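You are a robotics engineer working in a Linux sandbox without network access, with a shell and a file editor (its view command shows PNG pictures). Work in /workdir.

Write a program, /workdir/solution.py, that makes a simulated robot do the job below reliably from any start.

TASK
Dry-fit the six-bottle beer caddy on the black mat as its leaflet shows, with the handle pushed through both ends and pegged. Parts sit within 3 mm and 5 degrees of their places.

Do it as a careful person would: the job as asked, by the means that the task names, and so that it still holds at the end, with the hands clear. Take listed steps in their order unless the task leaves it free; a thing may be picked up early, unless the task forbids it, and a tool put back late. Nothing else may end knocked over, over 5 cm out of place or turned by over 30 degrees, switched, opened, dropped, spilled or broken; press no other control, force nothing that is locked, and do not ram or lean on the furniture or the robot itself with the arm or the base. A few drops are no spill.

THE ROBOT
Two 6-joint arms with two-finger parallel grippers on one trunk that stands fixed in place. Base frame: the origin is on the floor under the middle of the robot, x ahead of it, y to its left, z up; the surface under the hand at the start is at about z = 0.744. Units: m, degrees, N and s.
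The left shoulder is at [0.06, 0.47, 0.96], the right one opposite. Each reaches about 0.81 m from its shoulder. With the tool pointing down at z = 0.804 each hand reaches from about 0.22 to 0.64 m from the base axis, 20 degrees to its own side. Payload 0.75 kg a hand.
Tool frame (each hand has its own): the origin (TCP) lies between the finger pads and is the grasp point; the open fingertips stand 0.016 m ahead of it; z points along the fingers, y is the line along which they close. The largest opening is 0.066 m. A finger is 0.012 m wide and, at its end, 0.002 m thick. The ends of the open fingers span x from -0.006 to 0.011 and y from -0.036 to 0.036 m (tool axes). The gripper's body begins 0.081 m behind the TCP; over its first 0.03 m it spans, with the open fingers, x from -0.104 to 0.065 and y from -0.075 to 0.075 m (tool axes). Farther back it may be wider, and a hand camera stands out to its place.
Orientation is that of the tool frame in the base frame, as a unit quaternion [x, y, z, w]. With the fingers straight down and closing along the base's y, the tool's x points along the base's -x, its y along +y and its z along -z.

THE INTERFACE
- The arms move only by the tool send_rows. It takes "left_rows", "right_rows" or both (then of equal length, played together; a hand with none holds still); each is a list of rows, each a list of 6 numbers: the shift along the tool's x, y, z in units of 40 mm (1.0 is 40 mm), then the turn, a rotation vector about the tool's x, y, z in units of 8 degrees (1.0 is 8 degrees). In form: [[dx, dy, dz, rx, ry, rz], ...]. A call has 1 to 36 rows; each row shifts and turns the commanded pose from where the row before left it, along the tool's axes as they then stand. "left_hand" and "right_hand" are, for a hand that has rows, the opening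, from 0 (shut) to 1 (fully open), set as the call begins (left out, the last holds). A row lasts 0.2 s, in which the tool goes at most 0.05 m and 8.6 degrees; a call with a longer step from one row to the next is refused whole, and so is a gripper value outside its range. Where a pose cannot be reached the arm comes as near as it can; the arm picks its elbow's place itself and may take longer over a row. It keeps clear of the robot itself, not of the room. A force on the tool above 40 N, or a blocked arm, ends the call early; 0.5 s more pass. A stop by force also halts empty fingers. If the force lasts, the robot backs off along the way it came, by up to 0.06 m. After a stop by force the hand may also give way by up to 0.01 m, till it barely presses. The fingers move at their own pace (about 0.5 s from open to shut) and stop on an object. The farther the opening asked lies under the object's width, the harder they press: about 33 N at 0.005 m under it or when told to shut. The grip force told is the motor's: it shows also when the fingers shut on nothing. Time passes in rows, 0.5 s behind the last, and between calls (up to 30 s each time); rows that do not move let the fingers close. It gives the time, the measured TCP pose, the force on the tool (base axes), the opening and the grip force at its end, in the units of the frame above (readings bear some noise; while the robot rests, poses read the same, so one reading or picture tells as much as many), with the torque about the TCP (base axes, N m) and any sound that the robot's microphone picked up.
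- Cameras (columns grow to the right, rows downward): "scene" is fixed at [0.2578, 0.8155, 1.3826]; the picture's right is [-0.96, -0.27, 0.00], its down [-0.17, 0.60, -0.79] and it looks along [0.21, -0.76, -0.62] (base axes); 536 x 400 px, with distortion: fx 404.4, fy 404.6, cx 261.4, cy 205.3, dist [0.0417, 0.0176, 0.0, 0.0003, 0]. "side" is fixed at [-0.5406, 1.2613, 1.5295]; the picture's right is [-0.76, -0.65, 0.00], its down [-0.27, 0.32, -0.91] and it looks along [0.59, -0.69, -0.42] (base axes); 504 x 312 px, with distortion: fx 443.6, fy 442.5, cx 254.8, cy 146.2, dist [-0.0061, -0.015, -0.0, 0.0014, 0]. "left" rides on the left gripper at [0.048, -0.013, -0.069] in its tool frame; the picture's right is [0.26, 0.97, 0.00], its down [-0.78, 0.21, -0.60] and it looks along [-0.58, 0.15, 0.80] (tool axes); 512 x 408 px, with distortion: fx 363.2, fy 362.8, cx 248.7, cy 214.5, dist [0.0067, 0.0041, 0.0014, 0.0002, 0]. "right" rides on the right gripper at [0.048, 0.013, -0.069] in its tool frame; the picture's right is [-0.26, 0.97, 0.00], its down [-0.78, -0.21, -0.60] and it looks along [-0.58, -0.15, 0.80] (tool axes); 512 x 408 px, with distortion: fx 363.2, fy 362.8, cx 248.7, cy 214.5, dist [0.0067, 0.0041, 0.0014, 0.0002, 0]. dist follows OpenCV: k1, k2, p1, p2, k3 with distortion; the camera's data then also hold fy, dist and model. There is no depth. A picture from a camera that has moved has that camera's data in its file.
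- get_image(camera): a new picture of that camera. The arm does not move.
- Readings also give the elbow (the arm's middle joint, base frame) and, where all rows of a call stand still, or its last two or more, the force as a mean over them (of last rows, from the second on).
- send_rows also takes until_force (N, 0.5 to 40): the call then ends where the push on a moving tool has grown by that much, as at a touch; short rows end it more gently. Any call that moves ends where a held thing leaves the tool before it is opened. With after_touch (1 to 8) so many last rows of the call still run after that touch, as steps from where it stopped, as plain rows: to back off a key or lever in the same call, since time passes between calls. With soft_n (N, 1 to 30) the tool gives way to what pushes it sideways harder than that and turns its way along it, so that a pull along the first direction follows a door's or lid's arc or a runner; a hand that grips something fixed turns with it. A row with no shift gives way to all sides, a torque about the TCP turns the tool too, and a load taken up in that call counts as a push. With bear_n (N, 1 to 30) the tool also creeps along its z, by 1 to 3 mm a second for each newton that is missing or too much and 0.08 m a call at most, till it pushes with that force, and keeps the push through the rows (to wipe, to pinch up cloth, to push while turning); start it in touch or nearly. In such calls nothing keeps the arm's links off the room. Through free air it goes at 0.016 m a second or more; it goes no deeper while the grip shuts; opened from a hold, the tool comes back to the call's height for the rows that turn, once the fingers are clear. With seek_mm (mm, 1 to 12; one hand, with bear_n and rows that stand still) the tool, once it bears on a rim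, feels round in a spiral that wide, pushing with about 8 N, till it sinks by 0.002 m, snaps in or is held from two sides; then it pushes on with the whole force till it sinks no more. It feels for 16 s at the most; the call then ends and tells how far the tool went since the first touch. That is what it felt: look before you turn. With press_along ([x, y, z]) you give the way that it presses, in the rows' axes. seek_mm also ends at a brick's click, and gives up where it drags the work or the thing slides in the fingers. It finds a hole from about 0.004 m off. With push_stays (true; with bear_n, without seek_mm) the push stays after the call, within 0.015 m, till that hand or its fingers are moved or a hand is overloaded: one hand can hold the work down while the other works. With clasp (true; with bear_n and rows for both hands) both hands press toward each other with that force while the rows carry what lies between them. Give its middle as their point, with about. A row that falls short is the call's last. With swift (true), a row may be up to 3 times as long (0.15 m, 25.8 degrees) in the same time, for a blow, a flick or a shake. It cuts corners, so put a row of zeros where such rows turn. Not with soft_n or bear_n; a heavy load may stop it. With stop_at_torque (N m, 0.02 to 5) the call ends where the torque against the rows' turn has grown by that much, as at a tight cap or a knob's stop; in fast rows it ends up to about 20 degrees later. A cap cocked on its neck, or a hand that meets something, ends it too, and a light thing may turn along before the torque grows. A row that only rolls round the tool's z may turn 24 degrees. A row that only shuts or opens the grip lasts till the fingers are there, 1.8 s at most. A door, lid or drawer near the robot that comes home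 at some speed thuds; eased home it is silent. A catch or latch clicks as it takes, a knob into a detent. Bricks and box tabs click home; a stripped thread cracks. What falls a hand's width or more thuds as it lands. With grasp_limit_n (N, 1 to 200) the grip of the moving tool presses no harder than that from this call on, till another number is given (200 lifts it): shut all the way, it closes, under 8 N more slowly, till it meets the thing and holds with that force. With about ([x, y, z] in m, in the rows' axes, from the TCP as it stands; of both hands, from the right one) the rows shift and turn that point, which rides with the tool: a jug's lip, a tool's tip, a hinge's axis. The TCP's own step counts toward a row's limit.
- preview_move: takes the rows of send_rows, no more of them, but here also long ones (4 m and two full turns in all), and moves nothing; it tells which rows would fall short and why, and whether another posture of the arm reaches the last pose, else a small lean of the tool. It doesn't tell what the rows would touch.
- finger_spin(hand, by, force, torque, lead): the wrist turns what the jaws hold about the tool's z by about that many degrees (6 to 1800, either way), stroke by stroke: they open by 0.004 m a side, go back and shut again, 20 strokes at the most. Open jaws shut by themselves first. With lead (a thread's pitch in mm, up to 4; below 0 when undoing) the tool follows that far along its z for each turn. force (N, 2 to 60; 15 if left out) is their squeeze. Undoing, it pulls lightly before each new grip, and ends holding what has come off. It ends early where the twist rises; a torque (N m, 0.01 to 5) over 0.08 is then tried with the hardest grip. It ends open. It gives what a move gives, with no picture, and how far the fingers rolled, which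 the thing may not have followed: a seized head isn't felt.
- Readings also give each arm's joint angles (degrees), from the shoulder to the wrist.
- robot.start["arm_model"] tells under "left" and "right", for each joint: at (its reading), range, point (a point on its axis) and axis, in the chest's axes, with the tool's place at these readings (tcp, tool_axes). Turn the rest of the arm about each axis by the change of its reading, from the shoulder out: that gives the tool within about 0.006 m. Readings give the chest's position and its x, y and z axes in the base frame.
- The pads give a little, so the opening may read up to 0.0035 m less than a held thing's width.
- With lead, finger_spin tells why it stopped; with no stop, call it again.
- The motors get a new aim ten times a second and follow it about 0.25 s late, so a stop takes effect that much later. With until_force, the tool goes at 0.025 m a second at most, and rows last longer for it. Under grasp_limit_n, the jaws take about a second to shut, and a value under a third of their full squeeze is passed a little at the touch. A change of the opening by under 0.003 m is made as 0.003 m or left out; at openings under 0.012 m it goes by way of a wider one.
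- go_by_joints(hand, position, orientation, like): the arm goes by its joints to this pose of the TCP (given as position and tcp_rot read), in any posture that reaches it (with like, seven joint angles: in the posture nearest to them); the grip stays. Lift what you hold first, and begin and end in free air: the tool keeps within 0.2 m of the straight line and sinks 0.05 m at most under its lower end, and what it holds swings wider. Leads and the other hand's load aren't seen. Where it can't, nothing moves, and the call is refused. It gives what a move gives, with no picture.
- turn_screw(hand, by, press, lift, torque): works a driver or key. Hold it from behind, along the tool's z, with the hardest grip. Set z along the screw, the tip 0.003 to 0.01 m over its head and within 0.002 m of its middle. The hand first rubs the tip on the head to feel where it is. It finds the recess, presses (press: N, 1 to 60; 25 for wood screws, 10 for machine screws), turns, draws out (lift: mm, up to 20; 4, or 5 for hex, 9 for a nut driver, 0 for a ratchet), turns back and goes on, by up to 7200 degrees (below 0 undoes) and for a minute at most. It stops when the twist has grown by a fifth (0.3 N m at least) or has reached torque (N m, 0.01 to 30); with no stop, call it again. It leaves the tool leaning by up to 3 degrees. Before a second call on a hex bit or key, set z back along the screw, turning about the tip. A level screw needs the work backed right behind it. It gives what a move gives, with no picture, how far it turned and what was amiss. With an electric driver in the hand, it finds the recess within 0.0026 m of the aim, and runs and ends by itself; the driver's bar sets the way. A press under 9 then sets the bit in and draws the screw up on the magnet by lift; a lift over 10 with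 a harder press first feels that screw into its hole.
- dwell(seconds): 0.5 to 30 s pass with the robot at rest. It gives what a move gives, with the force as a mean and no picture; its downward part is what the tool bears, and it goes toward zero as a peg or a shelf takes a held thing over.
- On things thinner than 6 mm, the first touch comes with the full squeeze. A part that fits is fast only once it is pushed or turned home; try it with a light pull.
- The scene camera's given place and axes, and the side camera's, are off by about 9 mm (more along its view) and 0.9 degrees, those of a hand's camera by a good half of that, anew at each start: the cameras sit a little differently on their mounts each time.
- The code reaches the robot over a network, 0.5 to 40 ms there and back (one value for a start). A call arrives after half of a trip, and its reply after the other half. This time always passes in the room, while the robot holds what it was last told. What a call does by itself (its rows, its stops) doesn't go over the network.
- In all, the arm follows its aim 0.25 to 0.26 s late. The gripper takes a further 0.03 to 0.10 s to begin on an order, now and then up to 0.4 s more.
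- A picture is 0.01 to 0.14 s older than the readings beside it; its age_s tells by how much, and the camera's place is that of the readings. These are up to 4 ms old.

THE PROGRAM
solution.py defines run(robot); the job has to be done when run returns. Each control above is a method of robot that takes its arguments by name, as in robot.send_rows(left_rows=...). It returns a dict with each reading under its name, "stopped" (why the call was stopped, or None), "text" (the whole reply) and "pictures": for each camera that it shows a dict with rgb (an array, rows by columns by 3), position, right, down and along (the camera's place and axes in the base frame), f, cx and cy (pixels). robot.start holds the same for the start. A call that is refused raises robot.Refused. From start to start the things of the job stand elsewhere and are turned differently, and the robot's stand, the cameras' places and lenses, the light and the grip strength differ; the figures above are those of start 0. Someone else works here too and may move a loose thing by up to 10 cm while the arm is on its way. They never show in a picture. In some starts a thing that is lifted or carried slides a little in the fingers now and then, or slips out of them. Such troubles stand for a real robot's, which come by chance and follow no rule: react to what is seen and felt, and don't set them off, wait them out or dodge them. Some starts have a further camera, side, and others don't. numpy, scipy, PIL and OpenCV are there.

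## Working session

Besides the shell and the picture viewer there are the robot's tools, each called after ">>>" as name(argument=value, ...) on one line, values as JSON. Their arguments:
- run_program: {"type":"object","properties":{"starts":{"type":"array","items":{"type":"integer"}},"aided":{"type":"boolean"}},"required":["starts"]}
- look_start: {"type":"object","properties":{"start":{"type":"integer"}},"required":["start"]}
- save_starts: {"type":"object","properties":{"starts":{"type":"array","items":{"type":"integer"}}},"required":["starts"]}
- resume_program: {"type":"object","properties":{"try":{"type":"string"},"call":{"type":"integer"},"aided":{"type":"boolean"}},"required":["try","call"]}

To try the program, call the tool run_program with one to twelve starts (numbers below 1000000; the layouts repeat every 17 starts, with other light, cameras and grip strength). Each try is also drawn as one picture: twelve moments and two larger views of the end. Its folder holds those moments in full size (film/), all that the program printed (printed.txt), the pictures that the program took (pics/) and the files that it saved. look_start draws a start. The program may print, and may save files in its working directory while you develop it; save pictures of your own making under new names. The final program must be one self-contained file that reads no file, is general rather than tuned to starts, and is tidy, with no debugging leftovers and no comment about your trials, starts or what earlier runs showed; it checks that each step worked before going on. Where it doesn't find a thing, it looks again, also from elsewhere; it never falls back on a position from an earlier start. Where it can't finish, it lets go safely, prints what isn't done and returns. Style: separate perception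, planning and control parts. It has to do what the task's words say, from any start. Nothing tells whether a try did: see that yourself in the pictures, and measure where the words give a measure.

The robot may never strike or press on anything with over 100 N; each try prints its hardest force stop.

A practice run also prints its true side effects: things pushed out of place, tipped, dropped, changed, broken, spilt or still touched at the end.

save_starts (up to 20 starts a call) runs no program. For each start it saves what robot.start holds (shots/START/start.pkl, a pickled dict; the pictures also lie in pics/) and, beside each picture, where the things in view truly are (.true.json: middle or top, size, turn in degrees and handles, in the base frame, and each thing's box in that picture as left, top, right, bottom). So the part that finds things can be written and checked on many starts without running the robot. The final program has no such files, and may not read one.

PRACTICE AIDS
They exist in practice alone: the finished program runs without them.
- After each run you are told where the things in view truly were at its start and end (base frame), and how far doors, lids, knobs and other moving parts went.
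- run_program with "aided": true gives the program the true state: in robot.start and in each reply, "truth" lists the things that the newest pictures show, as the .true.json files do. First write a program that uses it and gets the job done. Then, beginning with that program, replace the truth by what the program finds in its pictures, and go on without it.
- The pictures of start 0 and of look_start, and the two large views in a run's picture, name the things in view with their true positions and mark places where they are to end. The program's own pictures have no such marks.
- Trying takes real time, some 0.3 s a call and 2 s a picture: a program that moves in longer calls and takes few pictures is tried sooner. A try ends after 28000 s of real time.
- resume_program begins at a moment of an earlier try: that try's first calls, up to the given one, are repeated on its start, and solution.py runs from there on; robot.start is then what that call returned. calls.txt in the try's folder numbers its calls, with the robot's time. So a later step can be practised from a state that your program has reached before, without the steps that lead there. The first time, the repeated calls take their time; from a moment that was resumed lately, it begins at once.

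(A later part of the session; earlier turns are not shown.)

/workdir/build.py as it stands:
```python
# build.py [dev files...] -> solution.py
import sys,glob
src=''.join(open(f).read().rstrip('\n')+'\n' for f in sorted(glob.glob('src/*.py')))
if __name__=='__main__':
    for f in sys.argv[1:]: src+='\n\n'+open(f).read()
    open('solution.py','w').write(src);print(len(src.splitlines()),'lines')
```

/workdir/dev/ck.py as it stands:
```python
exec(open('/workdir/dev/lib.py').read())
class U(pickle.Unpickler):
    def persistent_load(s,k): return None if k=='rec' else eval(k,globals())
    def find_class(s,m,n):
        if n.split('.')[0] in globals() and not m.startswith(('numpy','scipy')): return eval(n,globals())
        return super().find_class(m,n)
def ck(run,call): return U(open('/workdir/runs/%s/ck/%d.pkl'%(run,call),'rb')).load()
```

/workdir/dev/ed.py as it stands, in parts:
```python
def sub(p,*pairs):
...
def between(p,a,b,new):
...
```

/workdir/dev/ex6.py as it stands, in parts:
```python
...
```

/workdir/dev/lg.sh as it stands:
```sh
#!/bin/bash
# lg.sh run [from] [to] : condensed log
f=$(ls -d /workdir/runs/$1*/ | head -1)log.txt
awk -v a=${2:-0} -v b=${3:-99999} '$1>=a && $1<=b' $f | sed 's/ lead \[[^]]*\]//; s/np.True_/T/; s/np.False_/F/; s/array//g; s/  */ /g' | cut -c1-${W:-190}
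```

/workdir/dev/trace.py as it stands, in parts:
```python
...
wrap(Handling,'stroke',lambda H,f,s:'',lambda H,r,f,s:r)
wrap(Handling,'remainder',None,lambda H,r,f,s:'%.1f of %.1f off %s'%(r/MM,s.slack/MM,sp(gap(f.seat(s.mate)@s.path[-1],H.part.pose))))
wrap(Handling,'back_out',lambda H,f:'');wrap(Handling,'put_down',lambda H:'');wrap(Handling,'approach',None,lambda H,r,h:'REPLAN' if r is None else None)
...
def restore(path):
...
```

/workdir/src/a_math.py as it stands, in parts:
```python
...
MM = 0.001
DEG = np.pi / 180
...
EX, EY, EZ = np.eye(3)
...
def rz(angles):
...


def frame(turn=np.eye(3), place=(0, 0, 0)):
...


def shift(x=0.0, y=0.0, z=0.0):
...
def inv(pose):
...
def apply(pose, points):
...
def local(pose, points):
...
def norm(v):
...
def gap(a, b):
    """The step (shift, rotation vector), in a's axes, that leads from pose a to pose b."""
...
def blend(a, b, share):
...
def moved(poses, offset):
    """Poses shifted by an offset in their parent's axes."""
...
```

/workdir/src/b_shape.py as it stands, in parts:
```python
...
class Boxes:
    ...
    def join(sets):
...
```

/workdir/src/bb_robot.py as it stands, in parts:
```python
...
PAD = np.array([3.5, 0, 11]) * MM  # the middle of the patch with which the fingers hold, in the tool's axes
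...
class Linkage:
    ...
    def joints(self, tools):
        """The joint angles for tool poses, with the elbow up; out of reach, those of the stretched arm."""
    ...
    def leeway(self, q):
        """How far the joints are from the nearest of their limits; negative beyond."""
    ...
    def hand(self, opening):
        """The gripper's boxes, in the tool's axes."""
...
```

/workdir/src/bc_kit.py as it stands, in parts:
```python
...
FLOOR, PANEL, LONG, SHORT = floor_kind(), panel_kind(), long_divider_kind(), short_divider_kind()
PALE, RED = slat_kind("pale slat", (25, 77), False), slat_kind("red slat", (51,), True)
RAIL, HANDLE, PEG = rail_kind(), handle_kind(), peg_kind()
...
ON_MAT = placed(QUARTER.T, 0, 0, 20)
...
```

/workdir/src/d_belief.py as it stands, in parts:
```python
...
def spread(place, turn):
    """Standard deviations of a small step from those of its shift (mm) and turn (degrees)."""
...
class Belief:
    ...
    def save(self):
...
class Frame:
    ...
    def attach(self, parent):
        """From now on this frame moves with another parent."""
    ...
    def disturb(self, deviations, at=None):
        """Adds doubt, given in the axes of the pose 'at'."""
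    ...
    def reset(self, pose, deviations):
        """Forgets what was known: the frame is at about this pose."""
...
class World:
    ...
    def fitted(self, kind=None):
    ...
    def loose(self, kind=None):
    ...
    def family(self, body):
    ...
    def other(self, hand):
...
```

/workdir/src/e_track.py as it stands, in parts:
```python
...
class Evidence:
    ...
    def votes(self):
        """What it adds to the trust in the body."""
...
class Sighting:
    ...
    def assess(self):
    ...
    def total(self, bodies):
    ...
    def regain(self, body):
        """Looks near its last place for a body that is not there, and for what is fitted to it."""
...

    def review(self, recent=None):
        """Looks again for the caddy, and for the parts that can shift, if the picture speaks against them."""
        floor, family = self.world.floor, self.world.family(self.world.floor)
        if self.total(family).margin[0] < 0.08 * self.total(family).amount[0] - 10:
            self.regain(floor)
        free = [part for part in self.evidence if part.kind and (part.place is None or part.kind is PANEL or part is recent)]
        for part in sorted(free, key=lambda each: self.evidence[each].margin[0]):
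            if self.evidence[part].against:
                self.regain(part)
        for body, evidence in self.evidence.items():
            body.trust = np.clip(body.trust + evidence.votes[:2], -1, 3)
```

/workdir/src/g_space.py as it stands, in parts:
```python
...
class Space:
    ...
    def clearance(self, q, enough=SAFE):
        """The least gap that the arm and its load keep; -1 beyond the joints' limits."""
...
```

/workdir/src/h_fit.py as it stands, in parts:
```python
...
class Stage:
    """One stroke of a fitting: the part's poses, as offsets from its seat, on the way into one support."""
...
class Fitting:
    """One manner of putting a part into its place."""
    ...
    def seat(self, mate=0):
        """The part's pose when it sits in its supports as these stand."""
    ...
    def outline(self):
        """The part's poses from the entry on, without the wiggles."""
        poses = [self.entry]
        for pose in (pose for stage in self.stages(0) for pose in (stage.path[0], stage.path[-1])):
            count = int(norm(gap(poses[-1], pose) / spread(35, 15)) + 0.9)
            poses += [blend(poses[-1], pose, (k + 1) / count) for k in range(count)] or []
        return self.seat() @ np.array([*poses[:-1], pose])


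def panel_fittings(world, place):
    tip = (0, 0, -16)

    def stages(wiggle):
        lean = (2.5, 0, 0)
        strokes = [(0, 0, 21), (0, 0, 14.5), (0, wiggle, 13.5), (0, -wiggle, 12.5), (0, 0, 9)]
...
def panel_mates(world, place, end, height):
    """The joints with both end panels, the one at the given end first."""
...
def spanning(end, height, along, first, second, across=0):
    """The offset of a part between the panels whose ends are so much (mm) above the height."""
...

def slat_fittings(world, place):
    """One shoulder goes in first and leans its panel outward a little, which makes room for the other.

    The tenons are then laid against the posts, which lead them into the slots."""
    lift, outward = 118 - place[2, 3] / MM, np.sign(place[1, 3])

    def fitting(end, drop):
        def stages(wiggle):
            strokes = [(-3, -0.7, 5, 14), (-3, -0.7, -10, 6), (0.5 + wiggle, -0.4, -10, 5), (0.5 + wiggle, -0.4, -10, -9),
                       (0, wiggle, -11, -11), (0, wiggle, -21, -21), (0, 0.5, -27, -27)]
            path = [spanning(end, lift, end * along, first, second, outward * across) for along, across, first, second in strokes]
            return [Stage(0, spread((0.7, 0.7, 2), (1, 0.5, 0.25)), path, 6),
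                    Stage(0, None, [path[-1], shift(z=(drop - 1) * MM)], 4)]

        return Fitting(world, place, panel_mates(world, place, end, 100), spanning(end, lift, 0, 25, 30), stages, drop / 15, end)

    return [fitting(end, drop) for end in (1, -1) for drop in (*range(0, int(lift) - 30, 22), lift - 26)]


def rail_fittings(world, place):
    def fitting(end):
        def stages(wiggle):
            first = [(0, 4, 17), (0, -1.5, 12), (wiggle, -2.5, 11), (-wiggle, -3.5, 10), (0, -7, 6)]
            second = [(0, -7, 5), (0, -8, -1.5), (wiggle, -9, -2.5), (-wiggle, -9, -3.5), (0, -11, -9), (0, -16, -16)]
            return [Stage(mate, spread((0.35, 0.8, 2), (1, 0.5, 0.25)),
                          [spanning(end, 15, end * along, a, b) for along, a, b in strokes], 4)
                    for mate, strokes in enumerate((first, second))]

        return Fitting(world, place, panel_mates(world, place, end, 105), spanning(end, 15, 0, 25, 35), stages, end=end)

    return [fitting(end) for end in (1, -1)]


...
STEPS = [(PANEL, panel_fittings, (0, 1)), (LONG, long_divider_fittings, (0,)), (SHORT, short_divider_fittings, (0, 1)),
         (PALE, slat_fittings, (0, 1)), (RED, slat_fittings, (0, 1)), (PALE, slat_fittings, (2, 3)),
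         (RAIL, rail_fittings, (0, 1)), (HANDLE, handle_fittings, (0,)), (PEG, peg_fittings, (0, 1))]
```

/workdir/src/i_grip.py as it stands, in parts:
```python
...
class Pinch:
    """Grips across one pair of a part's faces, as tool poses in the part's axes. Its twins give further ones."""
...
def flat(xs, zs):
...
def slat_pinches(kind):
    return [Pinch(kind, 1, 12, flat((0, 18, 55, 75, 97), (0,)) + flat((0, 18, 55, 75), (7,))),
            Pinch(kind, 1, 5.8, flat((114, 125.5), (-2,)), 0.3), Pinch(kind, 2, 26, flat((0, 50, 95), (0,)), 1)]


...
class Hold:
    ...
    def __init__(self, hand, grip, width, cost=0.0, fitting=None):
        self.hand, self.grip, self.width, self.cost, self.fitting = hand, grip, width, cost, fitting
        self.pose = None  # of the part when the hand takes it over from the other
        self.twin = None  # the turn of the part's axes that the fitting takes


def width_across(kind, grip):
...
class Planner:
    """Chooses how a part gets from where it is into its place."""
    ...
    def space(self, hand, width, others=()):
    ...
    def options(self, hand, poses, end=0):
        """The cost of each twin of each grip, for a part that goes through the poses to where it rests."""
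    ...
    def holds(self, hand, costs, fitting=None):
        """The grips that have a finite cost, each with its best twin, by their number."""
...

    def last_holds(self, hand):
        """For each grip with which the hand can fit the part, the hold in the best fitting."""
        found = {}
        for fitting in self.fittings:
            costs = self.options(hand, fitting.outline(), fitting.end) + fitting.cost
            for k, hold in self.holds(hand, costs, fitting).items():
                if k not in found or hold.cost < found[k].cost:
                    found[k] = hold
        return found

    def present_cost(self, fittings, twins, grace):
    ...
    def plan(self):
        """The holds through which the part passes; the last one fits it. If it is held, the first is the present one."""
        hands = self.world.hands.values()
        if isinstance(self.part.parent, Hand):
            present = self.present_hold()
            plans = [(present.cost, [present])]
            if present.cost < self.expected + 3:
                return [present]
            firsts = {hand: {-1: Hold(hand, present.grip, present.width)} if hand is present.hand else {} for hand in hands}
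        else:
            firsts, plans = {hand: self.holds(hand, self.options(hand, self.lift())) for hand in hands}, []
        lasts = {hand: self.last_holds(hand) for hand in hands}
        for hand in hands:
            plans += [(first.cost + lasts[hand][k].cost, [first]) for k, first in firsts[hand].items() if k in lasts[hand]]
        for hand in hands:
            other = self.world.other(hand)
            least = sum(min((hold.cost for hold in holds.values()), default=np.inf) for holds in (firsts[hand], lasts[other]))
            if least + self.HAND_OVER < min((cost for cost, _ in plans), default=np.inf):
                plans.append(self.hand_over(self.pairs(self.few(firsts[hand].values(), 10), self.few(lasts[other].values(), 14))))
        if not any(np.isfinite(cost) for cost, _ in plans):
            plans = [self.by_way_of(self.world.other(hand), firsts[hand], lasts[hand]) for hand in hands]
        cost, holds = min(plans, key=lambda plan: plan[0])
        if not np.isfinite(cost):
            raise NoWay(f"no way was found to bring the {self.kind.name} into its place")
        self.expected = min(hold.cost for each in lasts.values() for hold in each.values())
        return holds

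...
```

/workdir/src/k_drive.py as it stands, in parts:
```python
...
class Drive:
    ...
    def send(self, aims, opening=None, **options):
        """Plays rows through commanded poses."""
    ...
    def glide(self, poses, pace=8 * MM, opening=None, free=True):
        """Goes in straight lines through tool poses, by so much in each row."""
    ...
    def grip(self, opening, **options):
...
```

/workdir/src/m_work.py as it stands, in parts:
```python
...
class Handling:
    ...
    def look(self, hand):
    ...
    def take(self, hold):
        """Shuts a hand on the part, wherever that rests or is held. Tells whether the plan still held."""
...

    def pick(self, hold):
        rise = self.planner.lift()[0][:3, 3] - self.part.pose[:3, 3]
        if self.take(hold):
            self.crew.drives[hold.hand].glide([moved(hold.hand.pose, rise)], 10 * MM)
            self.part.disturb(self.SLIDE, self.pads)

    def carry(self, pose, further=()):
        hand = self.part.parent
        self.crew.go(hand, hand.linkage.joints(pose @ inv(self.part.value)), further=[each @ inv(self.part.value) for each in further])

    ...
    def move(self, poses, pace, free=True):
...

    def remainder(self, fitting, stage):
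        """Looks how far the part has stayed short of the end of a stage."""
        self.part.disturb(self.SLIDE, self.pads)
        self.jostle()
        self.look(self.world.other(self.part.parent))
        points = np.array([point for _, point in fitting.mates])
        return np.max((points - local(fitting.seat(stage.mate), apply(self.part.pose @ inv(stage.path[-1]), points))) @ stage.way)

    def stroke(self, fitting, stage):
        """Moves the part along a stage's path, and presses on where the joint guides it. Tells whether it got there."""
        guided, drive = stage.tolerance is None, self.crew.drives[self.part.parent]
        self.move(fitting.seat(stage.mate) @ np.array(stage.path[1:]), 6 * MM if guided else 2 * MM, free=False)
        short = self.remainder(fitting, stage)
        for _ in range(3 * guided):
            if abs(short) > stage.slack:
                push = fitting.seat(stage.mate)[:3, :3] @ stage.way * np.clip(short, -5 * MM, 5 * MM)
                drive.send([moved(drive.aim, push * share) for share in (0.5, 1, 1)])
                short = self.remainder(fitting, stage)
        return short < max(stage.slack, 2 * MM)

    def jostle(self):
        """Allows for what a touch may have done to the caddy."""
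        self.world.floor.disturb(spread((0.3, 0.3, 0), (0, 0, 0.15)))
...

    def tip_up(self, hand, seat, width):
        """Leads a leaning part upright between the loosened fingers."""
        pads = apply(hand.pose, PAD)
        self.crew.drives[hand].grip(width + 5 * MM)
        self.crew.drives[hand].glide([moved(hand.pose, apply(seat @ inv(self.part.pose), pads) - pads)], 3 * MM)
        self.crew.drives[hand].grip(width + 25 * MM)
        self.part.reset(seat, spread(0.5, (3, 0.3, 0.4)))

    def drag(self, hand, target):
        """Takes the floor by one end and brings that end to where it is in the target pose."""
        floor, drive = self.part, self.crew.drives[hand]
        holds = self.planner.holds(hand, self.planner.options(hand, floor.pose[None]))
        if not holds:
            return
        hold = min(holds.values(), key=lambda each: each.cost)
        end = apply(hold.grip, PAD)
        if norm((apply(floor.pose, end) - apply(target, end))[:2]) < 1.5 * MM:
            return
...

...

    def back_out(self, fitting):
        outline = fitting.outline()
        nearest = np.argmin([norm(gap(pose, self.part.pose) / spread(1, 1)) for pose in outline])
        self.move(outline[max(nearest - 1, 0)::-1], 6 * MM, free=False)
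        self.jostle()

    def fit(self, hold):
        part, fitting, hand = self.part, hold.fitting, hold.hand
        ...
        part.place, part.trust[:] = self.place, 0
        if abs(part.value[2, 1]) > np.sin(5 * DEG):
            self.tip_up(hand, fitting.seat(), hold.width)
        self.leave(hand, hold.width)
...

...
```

View /workdir/v/a.jpg

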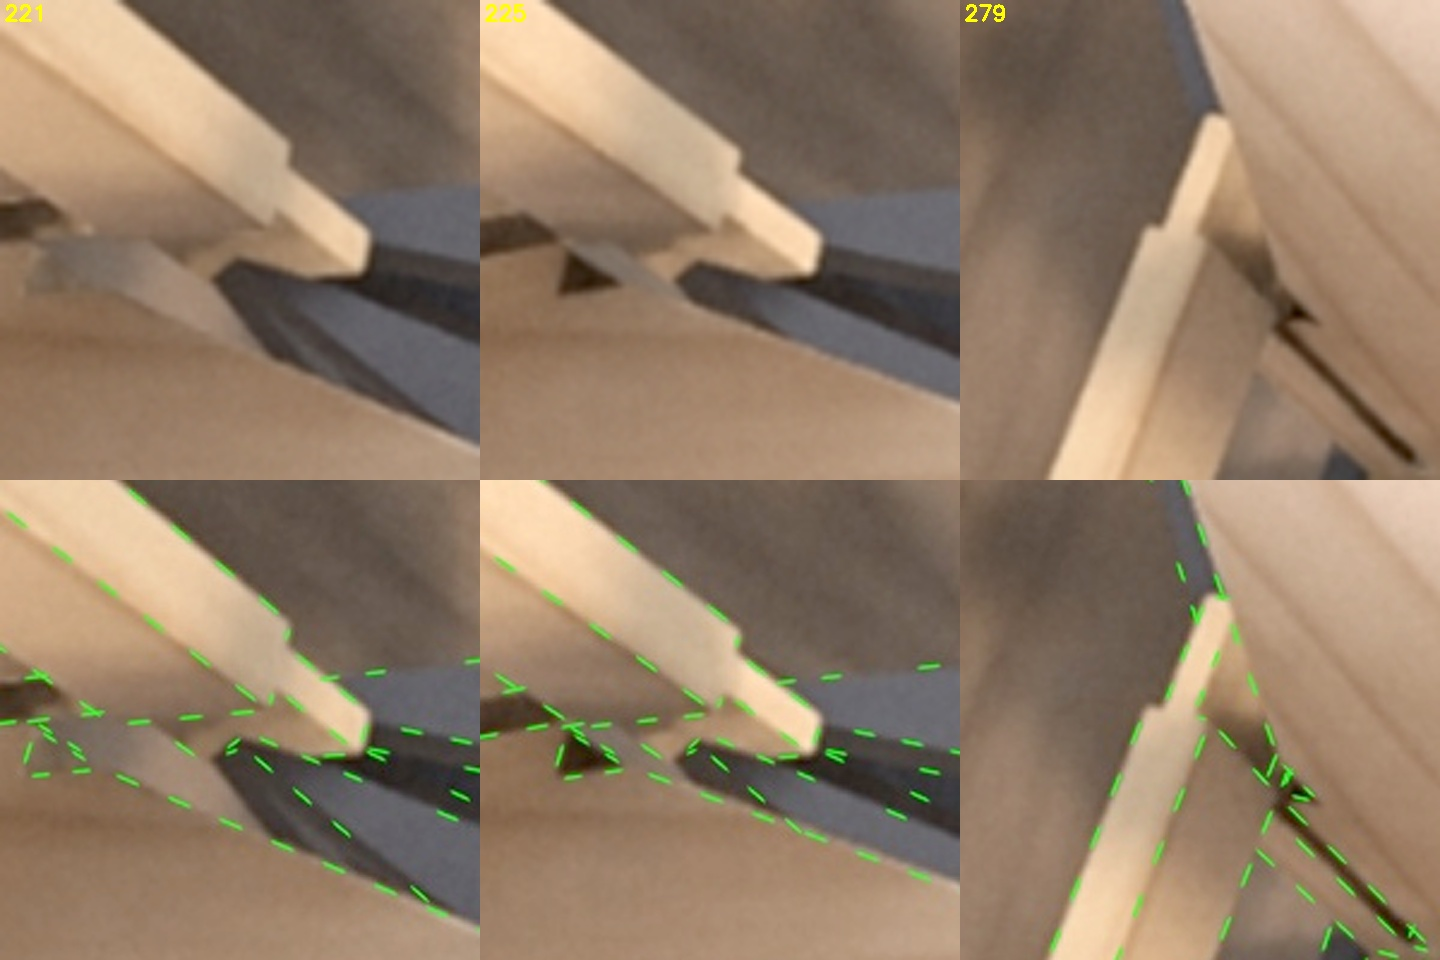

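```bash
cd /workdir && W=170 dev/lg.sh 019_start7 280 603 | grep  "TROUBLE\| fit \|remainder\|adopt\|take \|seek\|CHECK\|put_down\|TEXT\|regain.*True" | head -120; grep -h "slat. fitting\|rail. fitting" runs/01[0-4]_start2/log.txt
```

```text
 285 276 remainder -> 13.5 of 6.0 off [ 0.5 0.3 13. 0.6 0.2 -0. ]
 291 283 remainder -> 13.9 of 6.0 off [ 0.5 0.4 13.6 1. 0.1 0. ]
 293 285 fit TROUBLE the pale slat does not go in
 294 286 regain -> ('end_panel0', True)
 294 286 fit pale_slat0 fitting 4.5 right c[124. 0. -1.] tilt 61 head 84 q[16. 57. 56. 69. 61. 78.] cost 11.2
 301 294 regain -> ('end_panel0', True)
 301 294 remainder -> 17.9 of 6.0 off [-0.4 0.5 15.8 0.9 1. -0.1]
 311 304 remainder -> 15.1 of 6.0 off [-0.6 1. 14.1 0.9 0.5 0. ]
 321 313 regain -> ('end_panel0', True)
 321 313 remainder -> 9.9 of 6.0 off [-0.6 -0.6 9.3 0.4 0.3 -0.4]
 327 321 remainder -> 14.3 of 6.0 off [-0.1 0.3 13.3 0.7 0.5 0.2]
 329 323 fit TROUBLE the pale slat does not go in
 330 324 fit pale_slat0 fitting 1.5 right c[125. 0. -1.] tilt 63 head 85 q[15. 64. 54. 73. 61. 72.] cost 10.0
 337 331 remainder -> 15.5 of 6.0 off [ 0.5 0.4 13.9 1.1 0.8 0. ]
 345 340 remainder -> 16.6 of 6.0 off [ 0.7 0.5 14.7 1.3 1. -0. ]
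 347 342 regain -> ('pale_slat0', True)
 347 342 line_up TROUBLE the pale slat has shifted too far in the fingers
 348 343 fit TROUBLE the pale slat has shifted too far in the fingers
 349 344 fit pale_slat0 fitting 2.9 right c[125. 0. -1.] tilt 68 head 85 q[15. 63. 55. 78. 63. 69.] cost 10.5
 357 351 remainder -> 14.2 of 6.0 off [ 0.7 0.4 13.1 1. 0.6 0.1]
 363 358 remainder -> 11.2 of 6.0 off [ 0.7 0.4 7. 1. -2.1 0.4]
 370 366 remainder -> 13.9 of 6.0 off [ 0.8 0.5 12.1 0.9 0.9 0.3]
 377 375 remainder -> 27.7 of 6.0 off [ 1.7 5.1 19.4 0.6 4.3 -0.9]
 379 376 fit TROUBLE the pale slat does not go in
 380 377 regain -> ('end_panel0', True)
 380 378 regain -> ('red_slat1', True)
 380 378 fit pale_slat0 fitting 2.9 right c[125. 0. -2.] tilt 68 head 85 q[15. 63. 56. 78. 63. 69.] cost 10.7
 390 387 remainder -> 15.8 of 6.0 off [-0.3 0.4 14.4 0.8 0.7 0.1]
 396 395 regain -> ('end_panel0', True)
 396 395 remainder -> 8.7 of 6.0 off [ 0.3 -0.4 8.6 0.8 -0. -0.7]
 406 405 remainder -> 37.0 of 6.0 off [ 7.3 19.2 28.8 0.7 4.2 -2.2]
 416 415 remainder -> 36.8 of 6.0 off [ 3.2 14.1 30.3 1.1 3.4 -1.4]
 418 417 fit TROUBLE the pale slat does not go in
 419 418 fit pale_slat0 fitting 2.9 right c[125. 0. -1.] tilt 65 head 87 q[15. 65. 49. 72. 65. 75.] cost 11.1
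 428 431 remainder -> 26.6 of 6.0 off [ 2.5 3.4 15.3 0.1 5.8 -0.1]
 438 441 remainder -> 17.8 of 6.0 off [-0.1 3.5 9.8 0.4 4.1 -0.1]
 442 448 regain -> ('pale_slat0', True)
 451 457 remainder -> -1.0 of 6.0 off [-0.9 1.6 -1.8 0.2 -0.4 0.2]
 453 458 remainder -> 4.7 of 4.0 off [-0.9 2.8 4.1 0.4 0.3 0.1]
 455 460 remainder -> -1.5 of 4.0 off [ 0.4 2.8 -2.1 0.1 0.3 0.1]
 458 462 fit -> (([ 0.2, 2.2, 0.6, -0. , -0.1, 1.2]), 'floor', ([ 0.4, 0.3, 2.4, 0.1, -0.4, -4.5]))
 458 462 adopt -> ('pale_slat0', False, '2.3 mm 1.2 deg')
 458 462 seek pale_slat0
 473 495 seek -> (True, '[413. 428. 746.] x[-1. -0. 0.] z[ 0. -0.96 -0.28]')
 473 496 take pale_slat1 left c[0. 0. 7.] tilt 15 head 179 q[21. 35. 98. 6. 62. 18.] cost 0.5
 480 500 take -> [-0.9 -0. -0.7 -0. -0.5 -0. ]
 482 503 take pale_slat1 right c[-126. 0. -2.] tilt 49 head 86 q[ 49. 27. 58. 33. 57. -55.] cost 9.8
 490 509 take -> [-0.2 0. 0.5 -0. 0.2 -0. ]
 492 510 fit pale_slat1 fitting 1.5 right c[-125. 0. -2.] tilt 52 head 87 q[17. 64. 45. 57. 63. 86.] cost 9.0
 505 523 remainder -> 3.2 of 6.0 off [ 2.7 1.5 2.3 0.4 -0.4 0.3]
 507 526 remainder -> 9.4 of 4.0 off [ 0.8 4.3 8.6 0.4 0.4 -0.4]
 509 527 remainder -> 9.9 of 4.0 off [ 0.8 6.1 8.3 0.7 0.8 -0.5]
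 511 529 remainder -> 9.9 of 4.0 off [ 0.7 8.1 7.7 0.9 1.1 -0.5]
 513 530 remainder -> 5.2 of 4.0 off [ 0.9 9.8 2.7 0.9 1.3 -0.8]
 516 534 regain -> ('pale_slat1', True)
 516 534 remainder -> 54.1 of 4.0 off [ 1.6 0.6 33.3 0.9 11.2 0.8]
 518 535 remainder -> 53.5 of 4.0 off [ 1.6 0.9 31.2 0.9 12.1 0.9]
 520 536 remainder -> 53.3 of 4.0 off [ 1.2 1.2 29.6 1.1 13. 1. ]
 522 538 remainder -> 52.8 of 4.0 off [ 1.2 2.3 28.7 1.5 13.3 1.4]
 525 541 remainder -> 11.6 of 4.0 off [-4.2 0.1 10.2 0.8 0.7 0.2]
 527 543 remainder -> 7.2 of 4.0 off [-4.3 0.1 5.7 0.8 0.8 0.2]
 529 544 remainder -> 6.0 of 4.0 off [-3.8 0.7 4.1 1. 1. 0.1]
 531 546 remainder -> 6.6 of 4.0 off [-3.8 3. 4.1 1.4 1.3 -0. ]
 534 549 remainder -> 10.4 of 4.0 off [-1.7 1.7 9.4 0.6 0.5 -0.1]
 536 550 remainder -> -2.3 of 4.0 off [-4.3 -2. -6.5 1.3 -2.1 1.2]
 539 553 fit -> (([ 1.1, 2.2, 0.2, 1.4, -0.1, 1.1]), 'floor', ([ 0.2, 1. , 2.4, 0.1, -0.4, -3.7]))
 543 557 regain -> ('top_rail0', True)
 543 557 adopt -> ('pale_slat1', False, '2.5 mm 1.8 deg')
 543 557 seek pale_slat0
 552 575 seek -> (True, '[466. 429. 744.] x[ 1. 0. -0.] z[-0. 1. 0.02]')
 552 575 seek pale_slat1
 553 580 regain -> ('red_slat1', True)
 553 580 seek -> (True, '[461. 429. 744.] x[1. 0.01 0.01] z[ 0.01 -1. -0.01]')
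 553 581 take pale_slat2 left c[18. 0. 0.] tilt 8 head 179 q[ 16. 32. 103. 3. 52. 14.] cost 0.6
 561 585 take -> [ 0.8 0. 1.9 -0. 0.1 -0. ]
 564 589 take pale_slat2 right c[-126. 0. -2.] tilt 50 head 89 q[ 49. 3. 89. 38. 53. -52.] cost 8.9
 570 593 take -> [-0.8 0. 0.7 0. 0.2 -0. ]
 572 594 fit pale_slat2 fitting 2.9 right c[-125. 0. -1.] tilt 52 head 87 q[17. 63. 45. 56. 64. 88.] cost 7.7
 576 601 regain -> ('end_panel1', True)
 578 603 regain -> ('pale_slat2', True)
 585 612 remainder -> 0.6 of 6.0 off [-4.3 -1.7 -0.3 0.1 -0.4 0.3]
 587 614 remainder -> 2.2 of 4.0 off [-3.1 -1.9 2.1 0.3 0.1 0.1]
 590 616 regain -> ('floor0', True)
 590 616 fit -> (([-0.1, 3.3, 1.1, 0.5, -0.1, 1.3]), 'floor', ([ 2.3, 2.8, 2.5, 0.2, 0.2, -2.5]))
 590 616 adopt -> ('pale_slat2', F, '3.5 mm 1.4 deg')
 590 616 seek pale_slat0
 598 630 seek -> (True, '[431. 428. 740.] x[1. 0. 0.01] z[ 0. -1. -0.02]')
 598 630 seek pale_slat1
 600 635 seek -> (True, '[457. 429. 744.] x[-1. 0. -0.] z[ 0. 1. -0.]')
 600 635 adopt -> ('pale_slat2', F, '3.9 mm 1.7 deg')
 600 636 plan TROUBLE no way was found to bring the pale slat into its place
 189   119 fit pale_slat0 fitting 1.5 right c[-126.   -0.   -1.] tilt 60 head 86 q[16. 64. 51. 68. 61. 76.] cost 9.3
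 215   147 fit pale_slat1 fitting 1.5 left c[ 0. -0.  7.] tilt 23 head -93 q[ 43.  56.  48.  20.  62. -58.] cost 1.6
 215    33 fit pale_slat1 fitting 1.5 left c[-0. -0.  6.] tilt 23 head -93 q[ 43.  56.  47.  19.  63. -58.] cost 1.5
 244    64 fit red_slat0 fitting 0.0 right c[-126.   -0.   -2.] tilt 59 head 86 q[16. 63. 51. 67. 62. 76.] cost 7.1
 266    90 fit red_slat1 fitting 0.0 left c[1. 0. 7.] tilt 23 head -93 q[ 43.  55.  48.  20.  63. -58.] cost 0.1
 298   121 fit pale_slat2 fitting 0.0 right c[127.   0.  -1.] tilt 59 head 86 q[16. 60. 52. 66. 63. 79.] cost 5.7
 321   144 fit pale_slat3 fitting 0.0 left c[-51.  -0.  10.] tilt 9 head -93 q[ 43.  53.  44.   7.  77. -52.] cost 0.8
 322    85 fit pale_slat3 fitting 0.0 left c[-54.  -0.   5.] tilt 8 head -92 q[ 43.  53.  45.   6.  77. -52.] cost 1.1
 344   106 fit top_rail0 fitting 0.0 right c[-126.   -0.    0.] tilt 52 head 86 q[ 17.  60.  43.  54.  65. -88.] cost 6.9
 344    20 fit top_rail0 fitting 0.0 right c[-126.   -0.    0.] tilt 52 head 86 q[ 17.  60.  43.  54.  65. -88.] cost 6.6
 382    55 fit top_rail1 fitting 0.0 left c[39. -0.  0.] tilt 8 head -92 q[ 44.  52.  44.   6.  78. 129.] cost 1.3
```

```bash
cd /workdir && cat > /tmp/e.py <<'EOF'
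exec(open('/workdir/dev/ed.py').read())
# slats: release at the top, grip at the tenon's upper corner
between('src/h_fit.py','def slat_fittings','def rail_fittings','''def slat_fittings(world, place):
    """One shoulder goes in first and leans its panel outward a little, which makes room for the other.

    The tenons are then laid against the posts, which lead them into the slots. Where the hand cannot follow, it slides down."""
    lift, outward = 118 - place[2, 3] / MM, np.sign(place[1, 3])

    def fitting(end, drop):
        def stages(wiggle):
            strokes = [(-3, -0.7, 5, 14), (-3, -0.7, -10, 6), (0.5 + wiggle, -0.4, -10, 5), (0.5 + wiggle, -0.4, -10, -6),
                       (-0.5, wiggle, -11, -8), (-0.5, wiggle, -21, -17), (-0.5, wiggle / 2, -26, -21)]
            path = [spanning(end, lift, end * along, first, second, outward * across) for along, across, first, second in strokes]
            lowering = [Stage(0, None, [path[-1], shift(z=(drop - 1) * MM)], 4)] if drop < lift - 26 else []
            return [Stage(0, spread((0.7, 0.7, 2), (1, 0.5, 0.25)), path, 4), *lowering]

        return Fitting(world, place, panel_mates(world, place, end, 100), spanning(end, lift, 0, 25, 30), stages, drop / 15, end)

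    return [fitting(end, drop) for end in (1, -1) for drop in (*range(0, int(lift) - 30, 22), lift - 26)]


''')
sub('src/h_fit.py','''            poses += [blend(poses[-1], pose, (k + 1) / count) for k in range(count)] or []
        return self.seat() @ np.array([*poses[:-1], pose])
''','''            poses += [blend(poses[-1], pose, (k + 1) / count) for k in range(count)]
        return self.seat() @ np.array([*poses[:-1], pose])

    def way_to(self, pose):
        """The outline from the entry to a pose that lies about on it, and how far off that is (1 is just tolerable)."""
        outline = self.outline()
        distances = [norm(gap(each, pose) / spread(30, 25)) for each in outline]
        return np.array([*outline[:max(np.argmin(distances), 1)], pose]), min(distances)
''')
sub('src/i_grip.py',"Pinch(kind, 1, 5.8, flat((114, 125.5), (-2,)), 0.3)","Pinch(kind, 1, 5.8, [(114, 0, 2), (125, 0, 9)], 0.3)",
"        self.twin = None  # the turn of the part's axes that the fitting takes\n","        self.twin = None  # the turn of the part's axes that the fitting takes\n        self.way = None  # the part's poses from where it is free to where the hand takes it\n",
'''    def last_holds(self, hand):
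        """For each grip with which the hand can fit the part, the hold in the best fitting."""
        found = {}
        for fitting in self.fittings:
            costs = self.options(hand, fitting.outline(), fitting.end) + fitting.cost
            for k, hold in self.holds(hand, costs, fitting).items():
                if k not in found or hold.cost < found[k].cost:
                    found[k] = hold
        return found
''','''    def best_holds(self, hand, ways):
        """For each grip, the hold in the best of some ways, each of which is the part's poses and a fitting or None."""
        found = {}
        for poses, fitting in ways:
            costs = self.options(hand, poses, fitting.end) + fitting.cost if fitting else self.options(hand, poses)
            for k, hold in self.holds(hand, costs, fitting).items():
                if k not in found or hold.cost < found[k].cost:
                    found[k], hold.way = hold, poses
        return found

    def first_holds(self, hand):
        """The holds that can take the part up, or back out of a fitting in which it has stuck."""
        begun = [(fitting.way_to(self.part.pose @ twin), inv(twin)) for fitting in self.fittings for twin in self.kind.twins[:4]]
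        ways = [poses @ back for (poses, distance), back in begun if distance < 1]
        return self.best_holds(hand, [(poses, None) for poses in ways or [self.lift()]])

    def last_holds(self, hand):
        return self.best_holds(hand, [(fitting.outline(), fitting) for fitting in self.fittings])
''',
"firsts, plans = {hand: self.holds(hand, self.options(hand, self.lift())) for hand in hands}, []","firsts, plans = {hand: self.first_holds(hand) for hand in hands}, []")
between('src/m_work.py','    def pick(self, hold):','    def carry(self','''    def pick(self, hold):
        steps = inv(self.part.pose) @ hold.way[-2::-1]
        pose = self.part.pose
        if self.take(hold):
            self.crew.drives[hold.hand].glide(moved(pose @ steps @ inv(pose), np.zeros(3)) @ hold.hand.pose, 10 * MM)
            self.part.disturb(self.SLIDE, self.pads)

''')
sub('src/m_work.py','''        steps = inv(self.part.pose) @ hold.way[-2::-1]
        pose = self.part.pose
        if self.take(hold):
            self.crew.drives[hold.hand].glide(moved(pose @ steps @ inv(pose), np.zeros(3)) @ hold.hand.pose, 10 * MM)
''','''        if self.take(hold):
            self.crew.drives[hold.hand].glide(hold.way[-2::-1] @ inv(hold.way[-1]) @ hold.hand.pose, 10 * MM)
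''')
between('src/m_work.py','    def remainder(self','    def jostle(self)','''    def remainder(self, fitting, stage):
        """Looks how far the part has stayed short of the end of a stage, and how far it has gone astray."""
        self.part.disturb(self.SLIDE, self.pads)
        self.jostle()
        self.look(self.world.other(self.part.parent))
        points = np.array([point for _, point in fitting.mates])
        misses = points - local(fitting.seat(stage.mate), apply(self.part.pose @ inv(stage.path[-1]), points))
        return np.max(misses @ stage.way), norm(np.cross(misses, stage.way)).max()

    def stroke(self, fitting, stage):
        """Moves the part along a stage's path, and presses on where the joint guides it. Tells whether it got there."""
        guided, drive = stage.tolerance is None, self.crew.drives[self.part.parent]
        self.move(fitting.seat(stage.mate) @ np.array(stage.path[1:]), 6 * MM if guided else 2 * MM, free=False)
        short, astray = self.remainder(fitting, stage)
        for _ in range(3 * guided):
            if abs(short) > stage.slack and astray < 4 * MM:
                push = fitting.seat(stage.mate)[:3, :3] @ stage.way * np.clip(short, -5 * MM, 5 * MM)
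                drive.send([moved(drive.aim, push * share) for share in (0.5, 1, 1)])
                short, astray = self.remainder(fitting, stage)
        return short < max(stage.slack, 2 * MM) and astray < 6 * MM

''')
between('src/m_work.py','    def tip_up(self','    def drag(self','''    def tip_up(self, hand, seat, width):
        """Leads a leaning part upright between the loosened fingers, until it stays so."""
        part, drive, beyond = self.part, self.crew.drives[hand], 0.0
        point = local(part.pose, apply(hand.pose, PAD)) * [1, 0, 1]
        for _ in range(6):
            lean = local(seat, apply(part.pose, point))[1]
            if abs(lean) < 3 * MM:
                return
            beyond -= np.sign(lean) * 2 * MM
            drive.grip(width + 7 * MM)
            drive.glide([moved(hand.pose, apply(seat, point + beyond * EY) - apply(hand.pose, PAD))], 3 * MM)
            drive.grip(width + 22 * MM)
            part.reset(seat, spread(0.5, (7, 0.3, 0.4)))
            self.look(self.world.other(hand))

''')
between('src/m_work.py','    def back_out(self','    def fit(self','''    def back_out(self, fitting):
        self.move(fitting.way_to(self.part.pose)[0][-2::-1], 6 * MM, free=False)
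        self.jostle()

''')
sub('src/m_work.py',"        if abs(part.value[2, 1]) > np.sin(5 * DEG):\n","        if part.kind is LONG:\n")
between('src/e_track.py','    def review(self',None,'''    def regain_parts(self, recent):
        free = [part for part in self.evidence if part.kind and (part.place is None or part.kind is PANEL or part is recent)]
        for part in sorted(free, key=lambda each: self.evidence[each].margin[0]):
            if self.evidence[part].against:
                self.regain(part)
        return self.total(self.evidence).margin[0]

    def review(self, recent=None):
        """Looks again for the parts that can shift, or for the whole caddy, if the picture speaks against them."""
        caddy, saved = self.total(self.world.family(self.world.floor)), self.belief.save()
        margin = self.regain_parts(recent)
        if caddy.margin[0] < 0.08 * caddy.amount[0] - 10:
            unmoved = self.belief.save()
            self.belief.restore(saved)
            self.assess()
            if not self.regain(self.world.floor) or self.regain_parts(recent) < margin + 30:
                self.belief.restore(unmoved)
                self.assess()
        for body, evidence in self.evidence.items():
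            body.trust = np.clip(body.trust + evidence.votes[:2], -1, 3)
''')
sub('dev/trace.py',"'%.1f of %.1f off %s'%(r/MM,s.slack/MM,","'%.1f of %.1f astray %.1f off %s'%(r[0]/MM,s.slack/MM,r[1]/MM,")
EOF
python3 /tmp/e.py; cat > /tmp/t.py <<'EOF'
exec(open('/workdir/dev/ck.py').read())
for dx,dy,a in ((-1,0,-3.7),(0,0,0)):
  J,k=ck('018_start7',116);W=J.world
  W.floor.value=inv(W.bench.pose)@W.mat.pose@shift(dx*MM,dy*MM)@frame(rz(a*DEG))@ON_MAT
  print(dx,dy,a)
  for p in W.fitted(PANEL): p.lost=True
  for kind,fit,nums in STEPS:
   for n in nums:
    place=kind.places[n];p=W.loose(kind)[0] if kind is not PANEL else [x for x in W.fitted(PANEL) if x.place is place][0]
    P=Planner(W,p,fit(W,place));out=[]
    if kind in (PALE,RED,RAIL,LONG):
     for h in W.hands.values():
        L=sorted(P.last_holds(h).values(),key=lambda x:x.cost)[:2]
        for x in L:
            T=x.fitting.outline()@x.grip;q=h.linkage.joints(T)
            out.append('%s %.1f fit %.1f c%s tilt %.0f lee %.0f cl %.1f'%(h.name[0],x.cost,x.fitting.cost,(apply(x.grip,PAD)/MM).round(0),np.arccos(-T[-1,2,2])/DEG,h.linkage.leeway(q).min()/DEG,P.space(h,x.width).clearance(q).min()/MM))
     print('   ',kind.name,n,' | '.join(out))
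    p.attach(W.floor);p.place=place;p.value=place.copy();p.lost=False
EOF
python3 /tmp/t.py
```

```text
-1 0 -3.7
    long divider 0 l 2.0 fit 1.9 c[12.  0. 66.] tilt 29 lee 12 cl 12.1 | l 2.0 fit 1.9 c[ 0.  0. 66.] tilt 24 lee 10 cl 13.9 | r 2.0 fit 1.9 c[-12.   0.  66.] tilt 29 lee 11 cl 12.1 | r 2.0 fit 1.9 c[-23.   0.  66.] tilt 35 lee 13 cl 10.5
    pale slat 0 r 10.1 fit 4.5 c[125.   0.   9.] tilt 66 lee 9 cl 1.8 | r 10.2 fit 4.5 c[125.   0.   9.] tilt 66 lee 9 cl 1.8
    pale slat 1 l 1.8 fit 1.5 c[0. 0. 7.] tilt 22 lee 13 cl 9.2 | l 1.8 fit 1.5 c[ 0. -0.  7.] tilt 22 lee 13 cl 9.2 | r 1.8 fit 1.5 c[0. 0. 7.] tilt 23 lee 13 cl 9.2 | r 1.8 fit 1.5 c[0. 0. 7.] tilt 23 lee 13 cl 9.2
    red slat 0 r 8.4 fit 2.7 c[125.   0.   9.] tilt 66 lee 9 cl 1.8 | r 8.5 fit 2.7 c[125.   0.   9.] tilt 66 lee 9 cl 1.8
    red slat 1 l 0.1 fit 0.0 c[0. 0. 7.] tilt 22 lee 13 cl 10.6 | l 0.1 fit 0.0 c[ 0. -0.  7.] tilt 22 lee 13 cl 10.6 | r 0.1 fit 0.0 c[0. 0. 7.] tilt 23 lee 13 cl 10.7 | r 0.1 fit 0.0 c[0. 0. 7.] tilt 23 lee 13 cl 10.7
    pale slat 2 r 6.7 fit 1.0 c[125.   0.   9.] tilt 66 lee 9 cl 1.8 | r 6.8 fit 1.0 c[125.   0.   9.] tilt 66 lee 9 cl 1.8
    pale slat 3 l 0.1 fit 0.0 c[0. 0. 7.] tilt 22 lee 15 cl 11.5 | l 0.1 fit 0.0 c[ 0. -0.  7.] tilt 22 lee 15 cl 11.5 | r 0.1 fit 0.0 c[0. 0. 7.] tilt 23 lee 15 cl 12.1 | r 0.1 fit 0.0 c[0. 0. 7.] tilt 23 lee 15 cl 12.1
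    top rail 0 r 6.4 fit 0.0 c[126.   0.   0.] tilt 60 lee 7 cl 1.2 | r 6.4 fit 0.0 c[126.   0.   0.] tilt 60 lee 7 cl 1.2
    top rail 1 l 1.7 fit 0.0 c[0. 0. 0.] tilt 22 lee 17 cl 5.6 | l 1.7 fit 0.0 c[-0.  0.  0.] tilt 22 lee 17 cl 5.6 | r 1.7 fit 0.0 c[0. 0. 0.] tilt 23 lee 18 cl 5.6 | r 1.7 fit 0.0 c[0. 0. 0.] tilt 23 lee 15 cl 5.6
0 0 0
    long divider 0 l 2.0 fit 1.9 c[12.  0. 66.] tilt 29 lee 12 cl 12.1 | l 2.0 fit 1.9 c[23.  0. 66.] tilt 35 lee 13 cl 10.5 | r 2.0 fit 1.9 c[-12.   0.  66.] tilt 29 lee 12 cl 12.1 | r 2.0 fit 1.9 c[-23.   0.  66.] tilt 35 lee 13 cl 10.5
    pale slat 0 l 12.7 fit 4.5 c[-125.    0.    9.] tilt 59 lee 3 cl 1.4 | l 12.7 fit 4.5 c[-125.    0.    9.] tilt 59 lee 3 cl 1.4 | r 12.6 fit 4.5 c[125.   0.   9.] tilt 59 lee 3 cl 1.4 | r 12.7 fit 4.5 c[125.   0.   9.] tilt 59 lee 3 cl 1.4
    pale slat 1 l 1.8 fit 1.5 c[ 0. -0.  7.] tilt 22 lee 13 cl 9.2 | l 1.8 fit 1.5 c[0. 0. 7.] tilt 22 lee 13 cl 9.2 | r 1.8 fit 1.5 c[0. 0. 7.] tilt 23 lee 13 cl 9.2 | r 1.8 fit 1.5 c[0. 0. 7.] tilt 23 lee 13 cl 9.2
    red slat 0 l 10.9 fit 2.7 c[-125.    0.    9.] tilt 59 lee 3 cl 1.4 | l 11.0 fit 2.7 c[-125.    0.    9.] tilt 59 lee 3 cl 1.4 | r 10.9 fit 2.7 c[125.   0.   9.] tilt 59 lee 3 cl 1.4 | r 10.9 fit 2.7 c[125.   0.   9.] tilt 59 lee 3 cl 1.4
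    red slat 1 l 0.1 fit 0.0 c[0. 0. 7.] tilt 22 lee 13 cl 10.7 | l 0.1 fit 0.0 c[ 0. -0.  7.] tilt 22 lee 13 cl 10.7 | r 0.1 fit 0.0 c[0. 0. 7.] tilt 23 lee 13 cl 10.7 | r 0.1 fit 0.0 c[0. 0. 7.] tilt 23 lee 13 cl 10.7
    pale slat 2 l 9.2 fit 1.0 c[-125.    0.    9.] tilt 59 lee 3 cl 1.4 | l 9.3 fit 1.0 c[-125.    0.    9.] tilt 59 lee 3 cl 1.4 | r 9.1 fit 1.0 c[125.   0.   9.] tilt 59 lee 3 cl 1.4 | r 9.2 fit 1.0 c[125.   0.   9.] tilt 59 lee 3 cl 1.4
    pale slat 3 l 0.1 fit 0.0 c[0. 0. 7.] tilt 22 lee 15 cl 12.0 | l 0.1 fit 0.0 c[ 0. -0.  7.] tilt 22 lee 15 cl 12.0 | r 0.1 fit 0.0 c[0. 0. 7.] tilt 23 lee 15 cl 12.0 | r 0.1 fit 0.0 c[0. 0. 7.] tilt 23 lee 15 cl 12.0
    top rail 0 l 10.0 fit 0.0 c[-125.    8.   -0.] tilt 90 lee 5 cl 0.1 | r 10.0 fit 0.0 c[125.   8.   0.] tilt 90 lee 5 cl 0.1 | r 11.6 fit 0.0 c[125.   8.   0.] tilt 90 lee 1 cl 0.4
    top rail 1 l 1.7 fit 0.0 c[0. 0. 0.] tilt 22 lee 17 cl 5.6 | l 1.7 fit 0.0 c[0. 0. 0.] tilt 22 lee 17 cl 5.6 | r 1.7 fit 0.0 c[0. 0. 0.] tilt 23 lee 18 cl 5.6 | r 1.7 fit 0.0 c[0. 0. 0.] tilt 23 lee 18 cl 5.6
```

```bash
cd /workdir && cat dev/cfg && python3 build.py dev/trace.py dev/ex6.py && wc -l solution.py src/*.py && ls runs | tail -5
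```

```text
dict()
3120 lines
  3120 solution.py
   123 src/a_math.py
   233 src/b_shape.py
   112 src/bb_robot.py
   128 src/bc_kit.py
   184 src/c_view.py
   317 src/d_belief.py
   254 src/e_track.py
   193 src/f_find.py
   142 src/g_space.py
   174 src/h_fit.py
   272 src/i_grip.py
   133 src/j_look.py
   151 src/k_drive.py
   141 src/l_crew.py
   265 src/m_work.py
   174 src/n_job.py
  6116 total
017_start14
018_start13
018_start7
019_start13
019_start7
```

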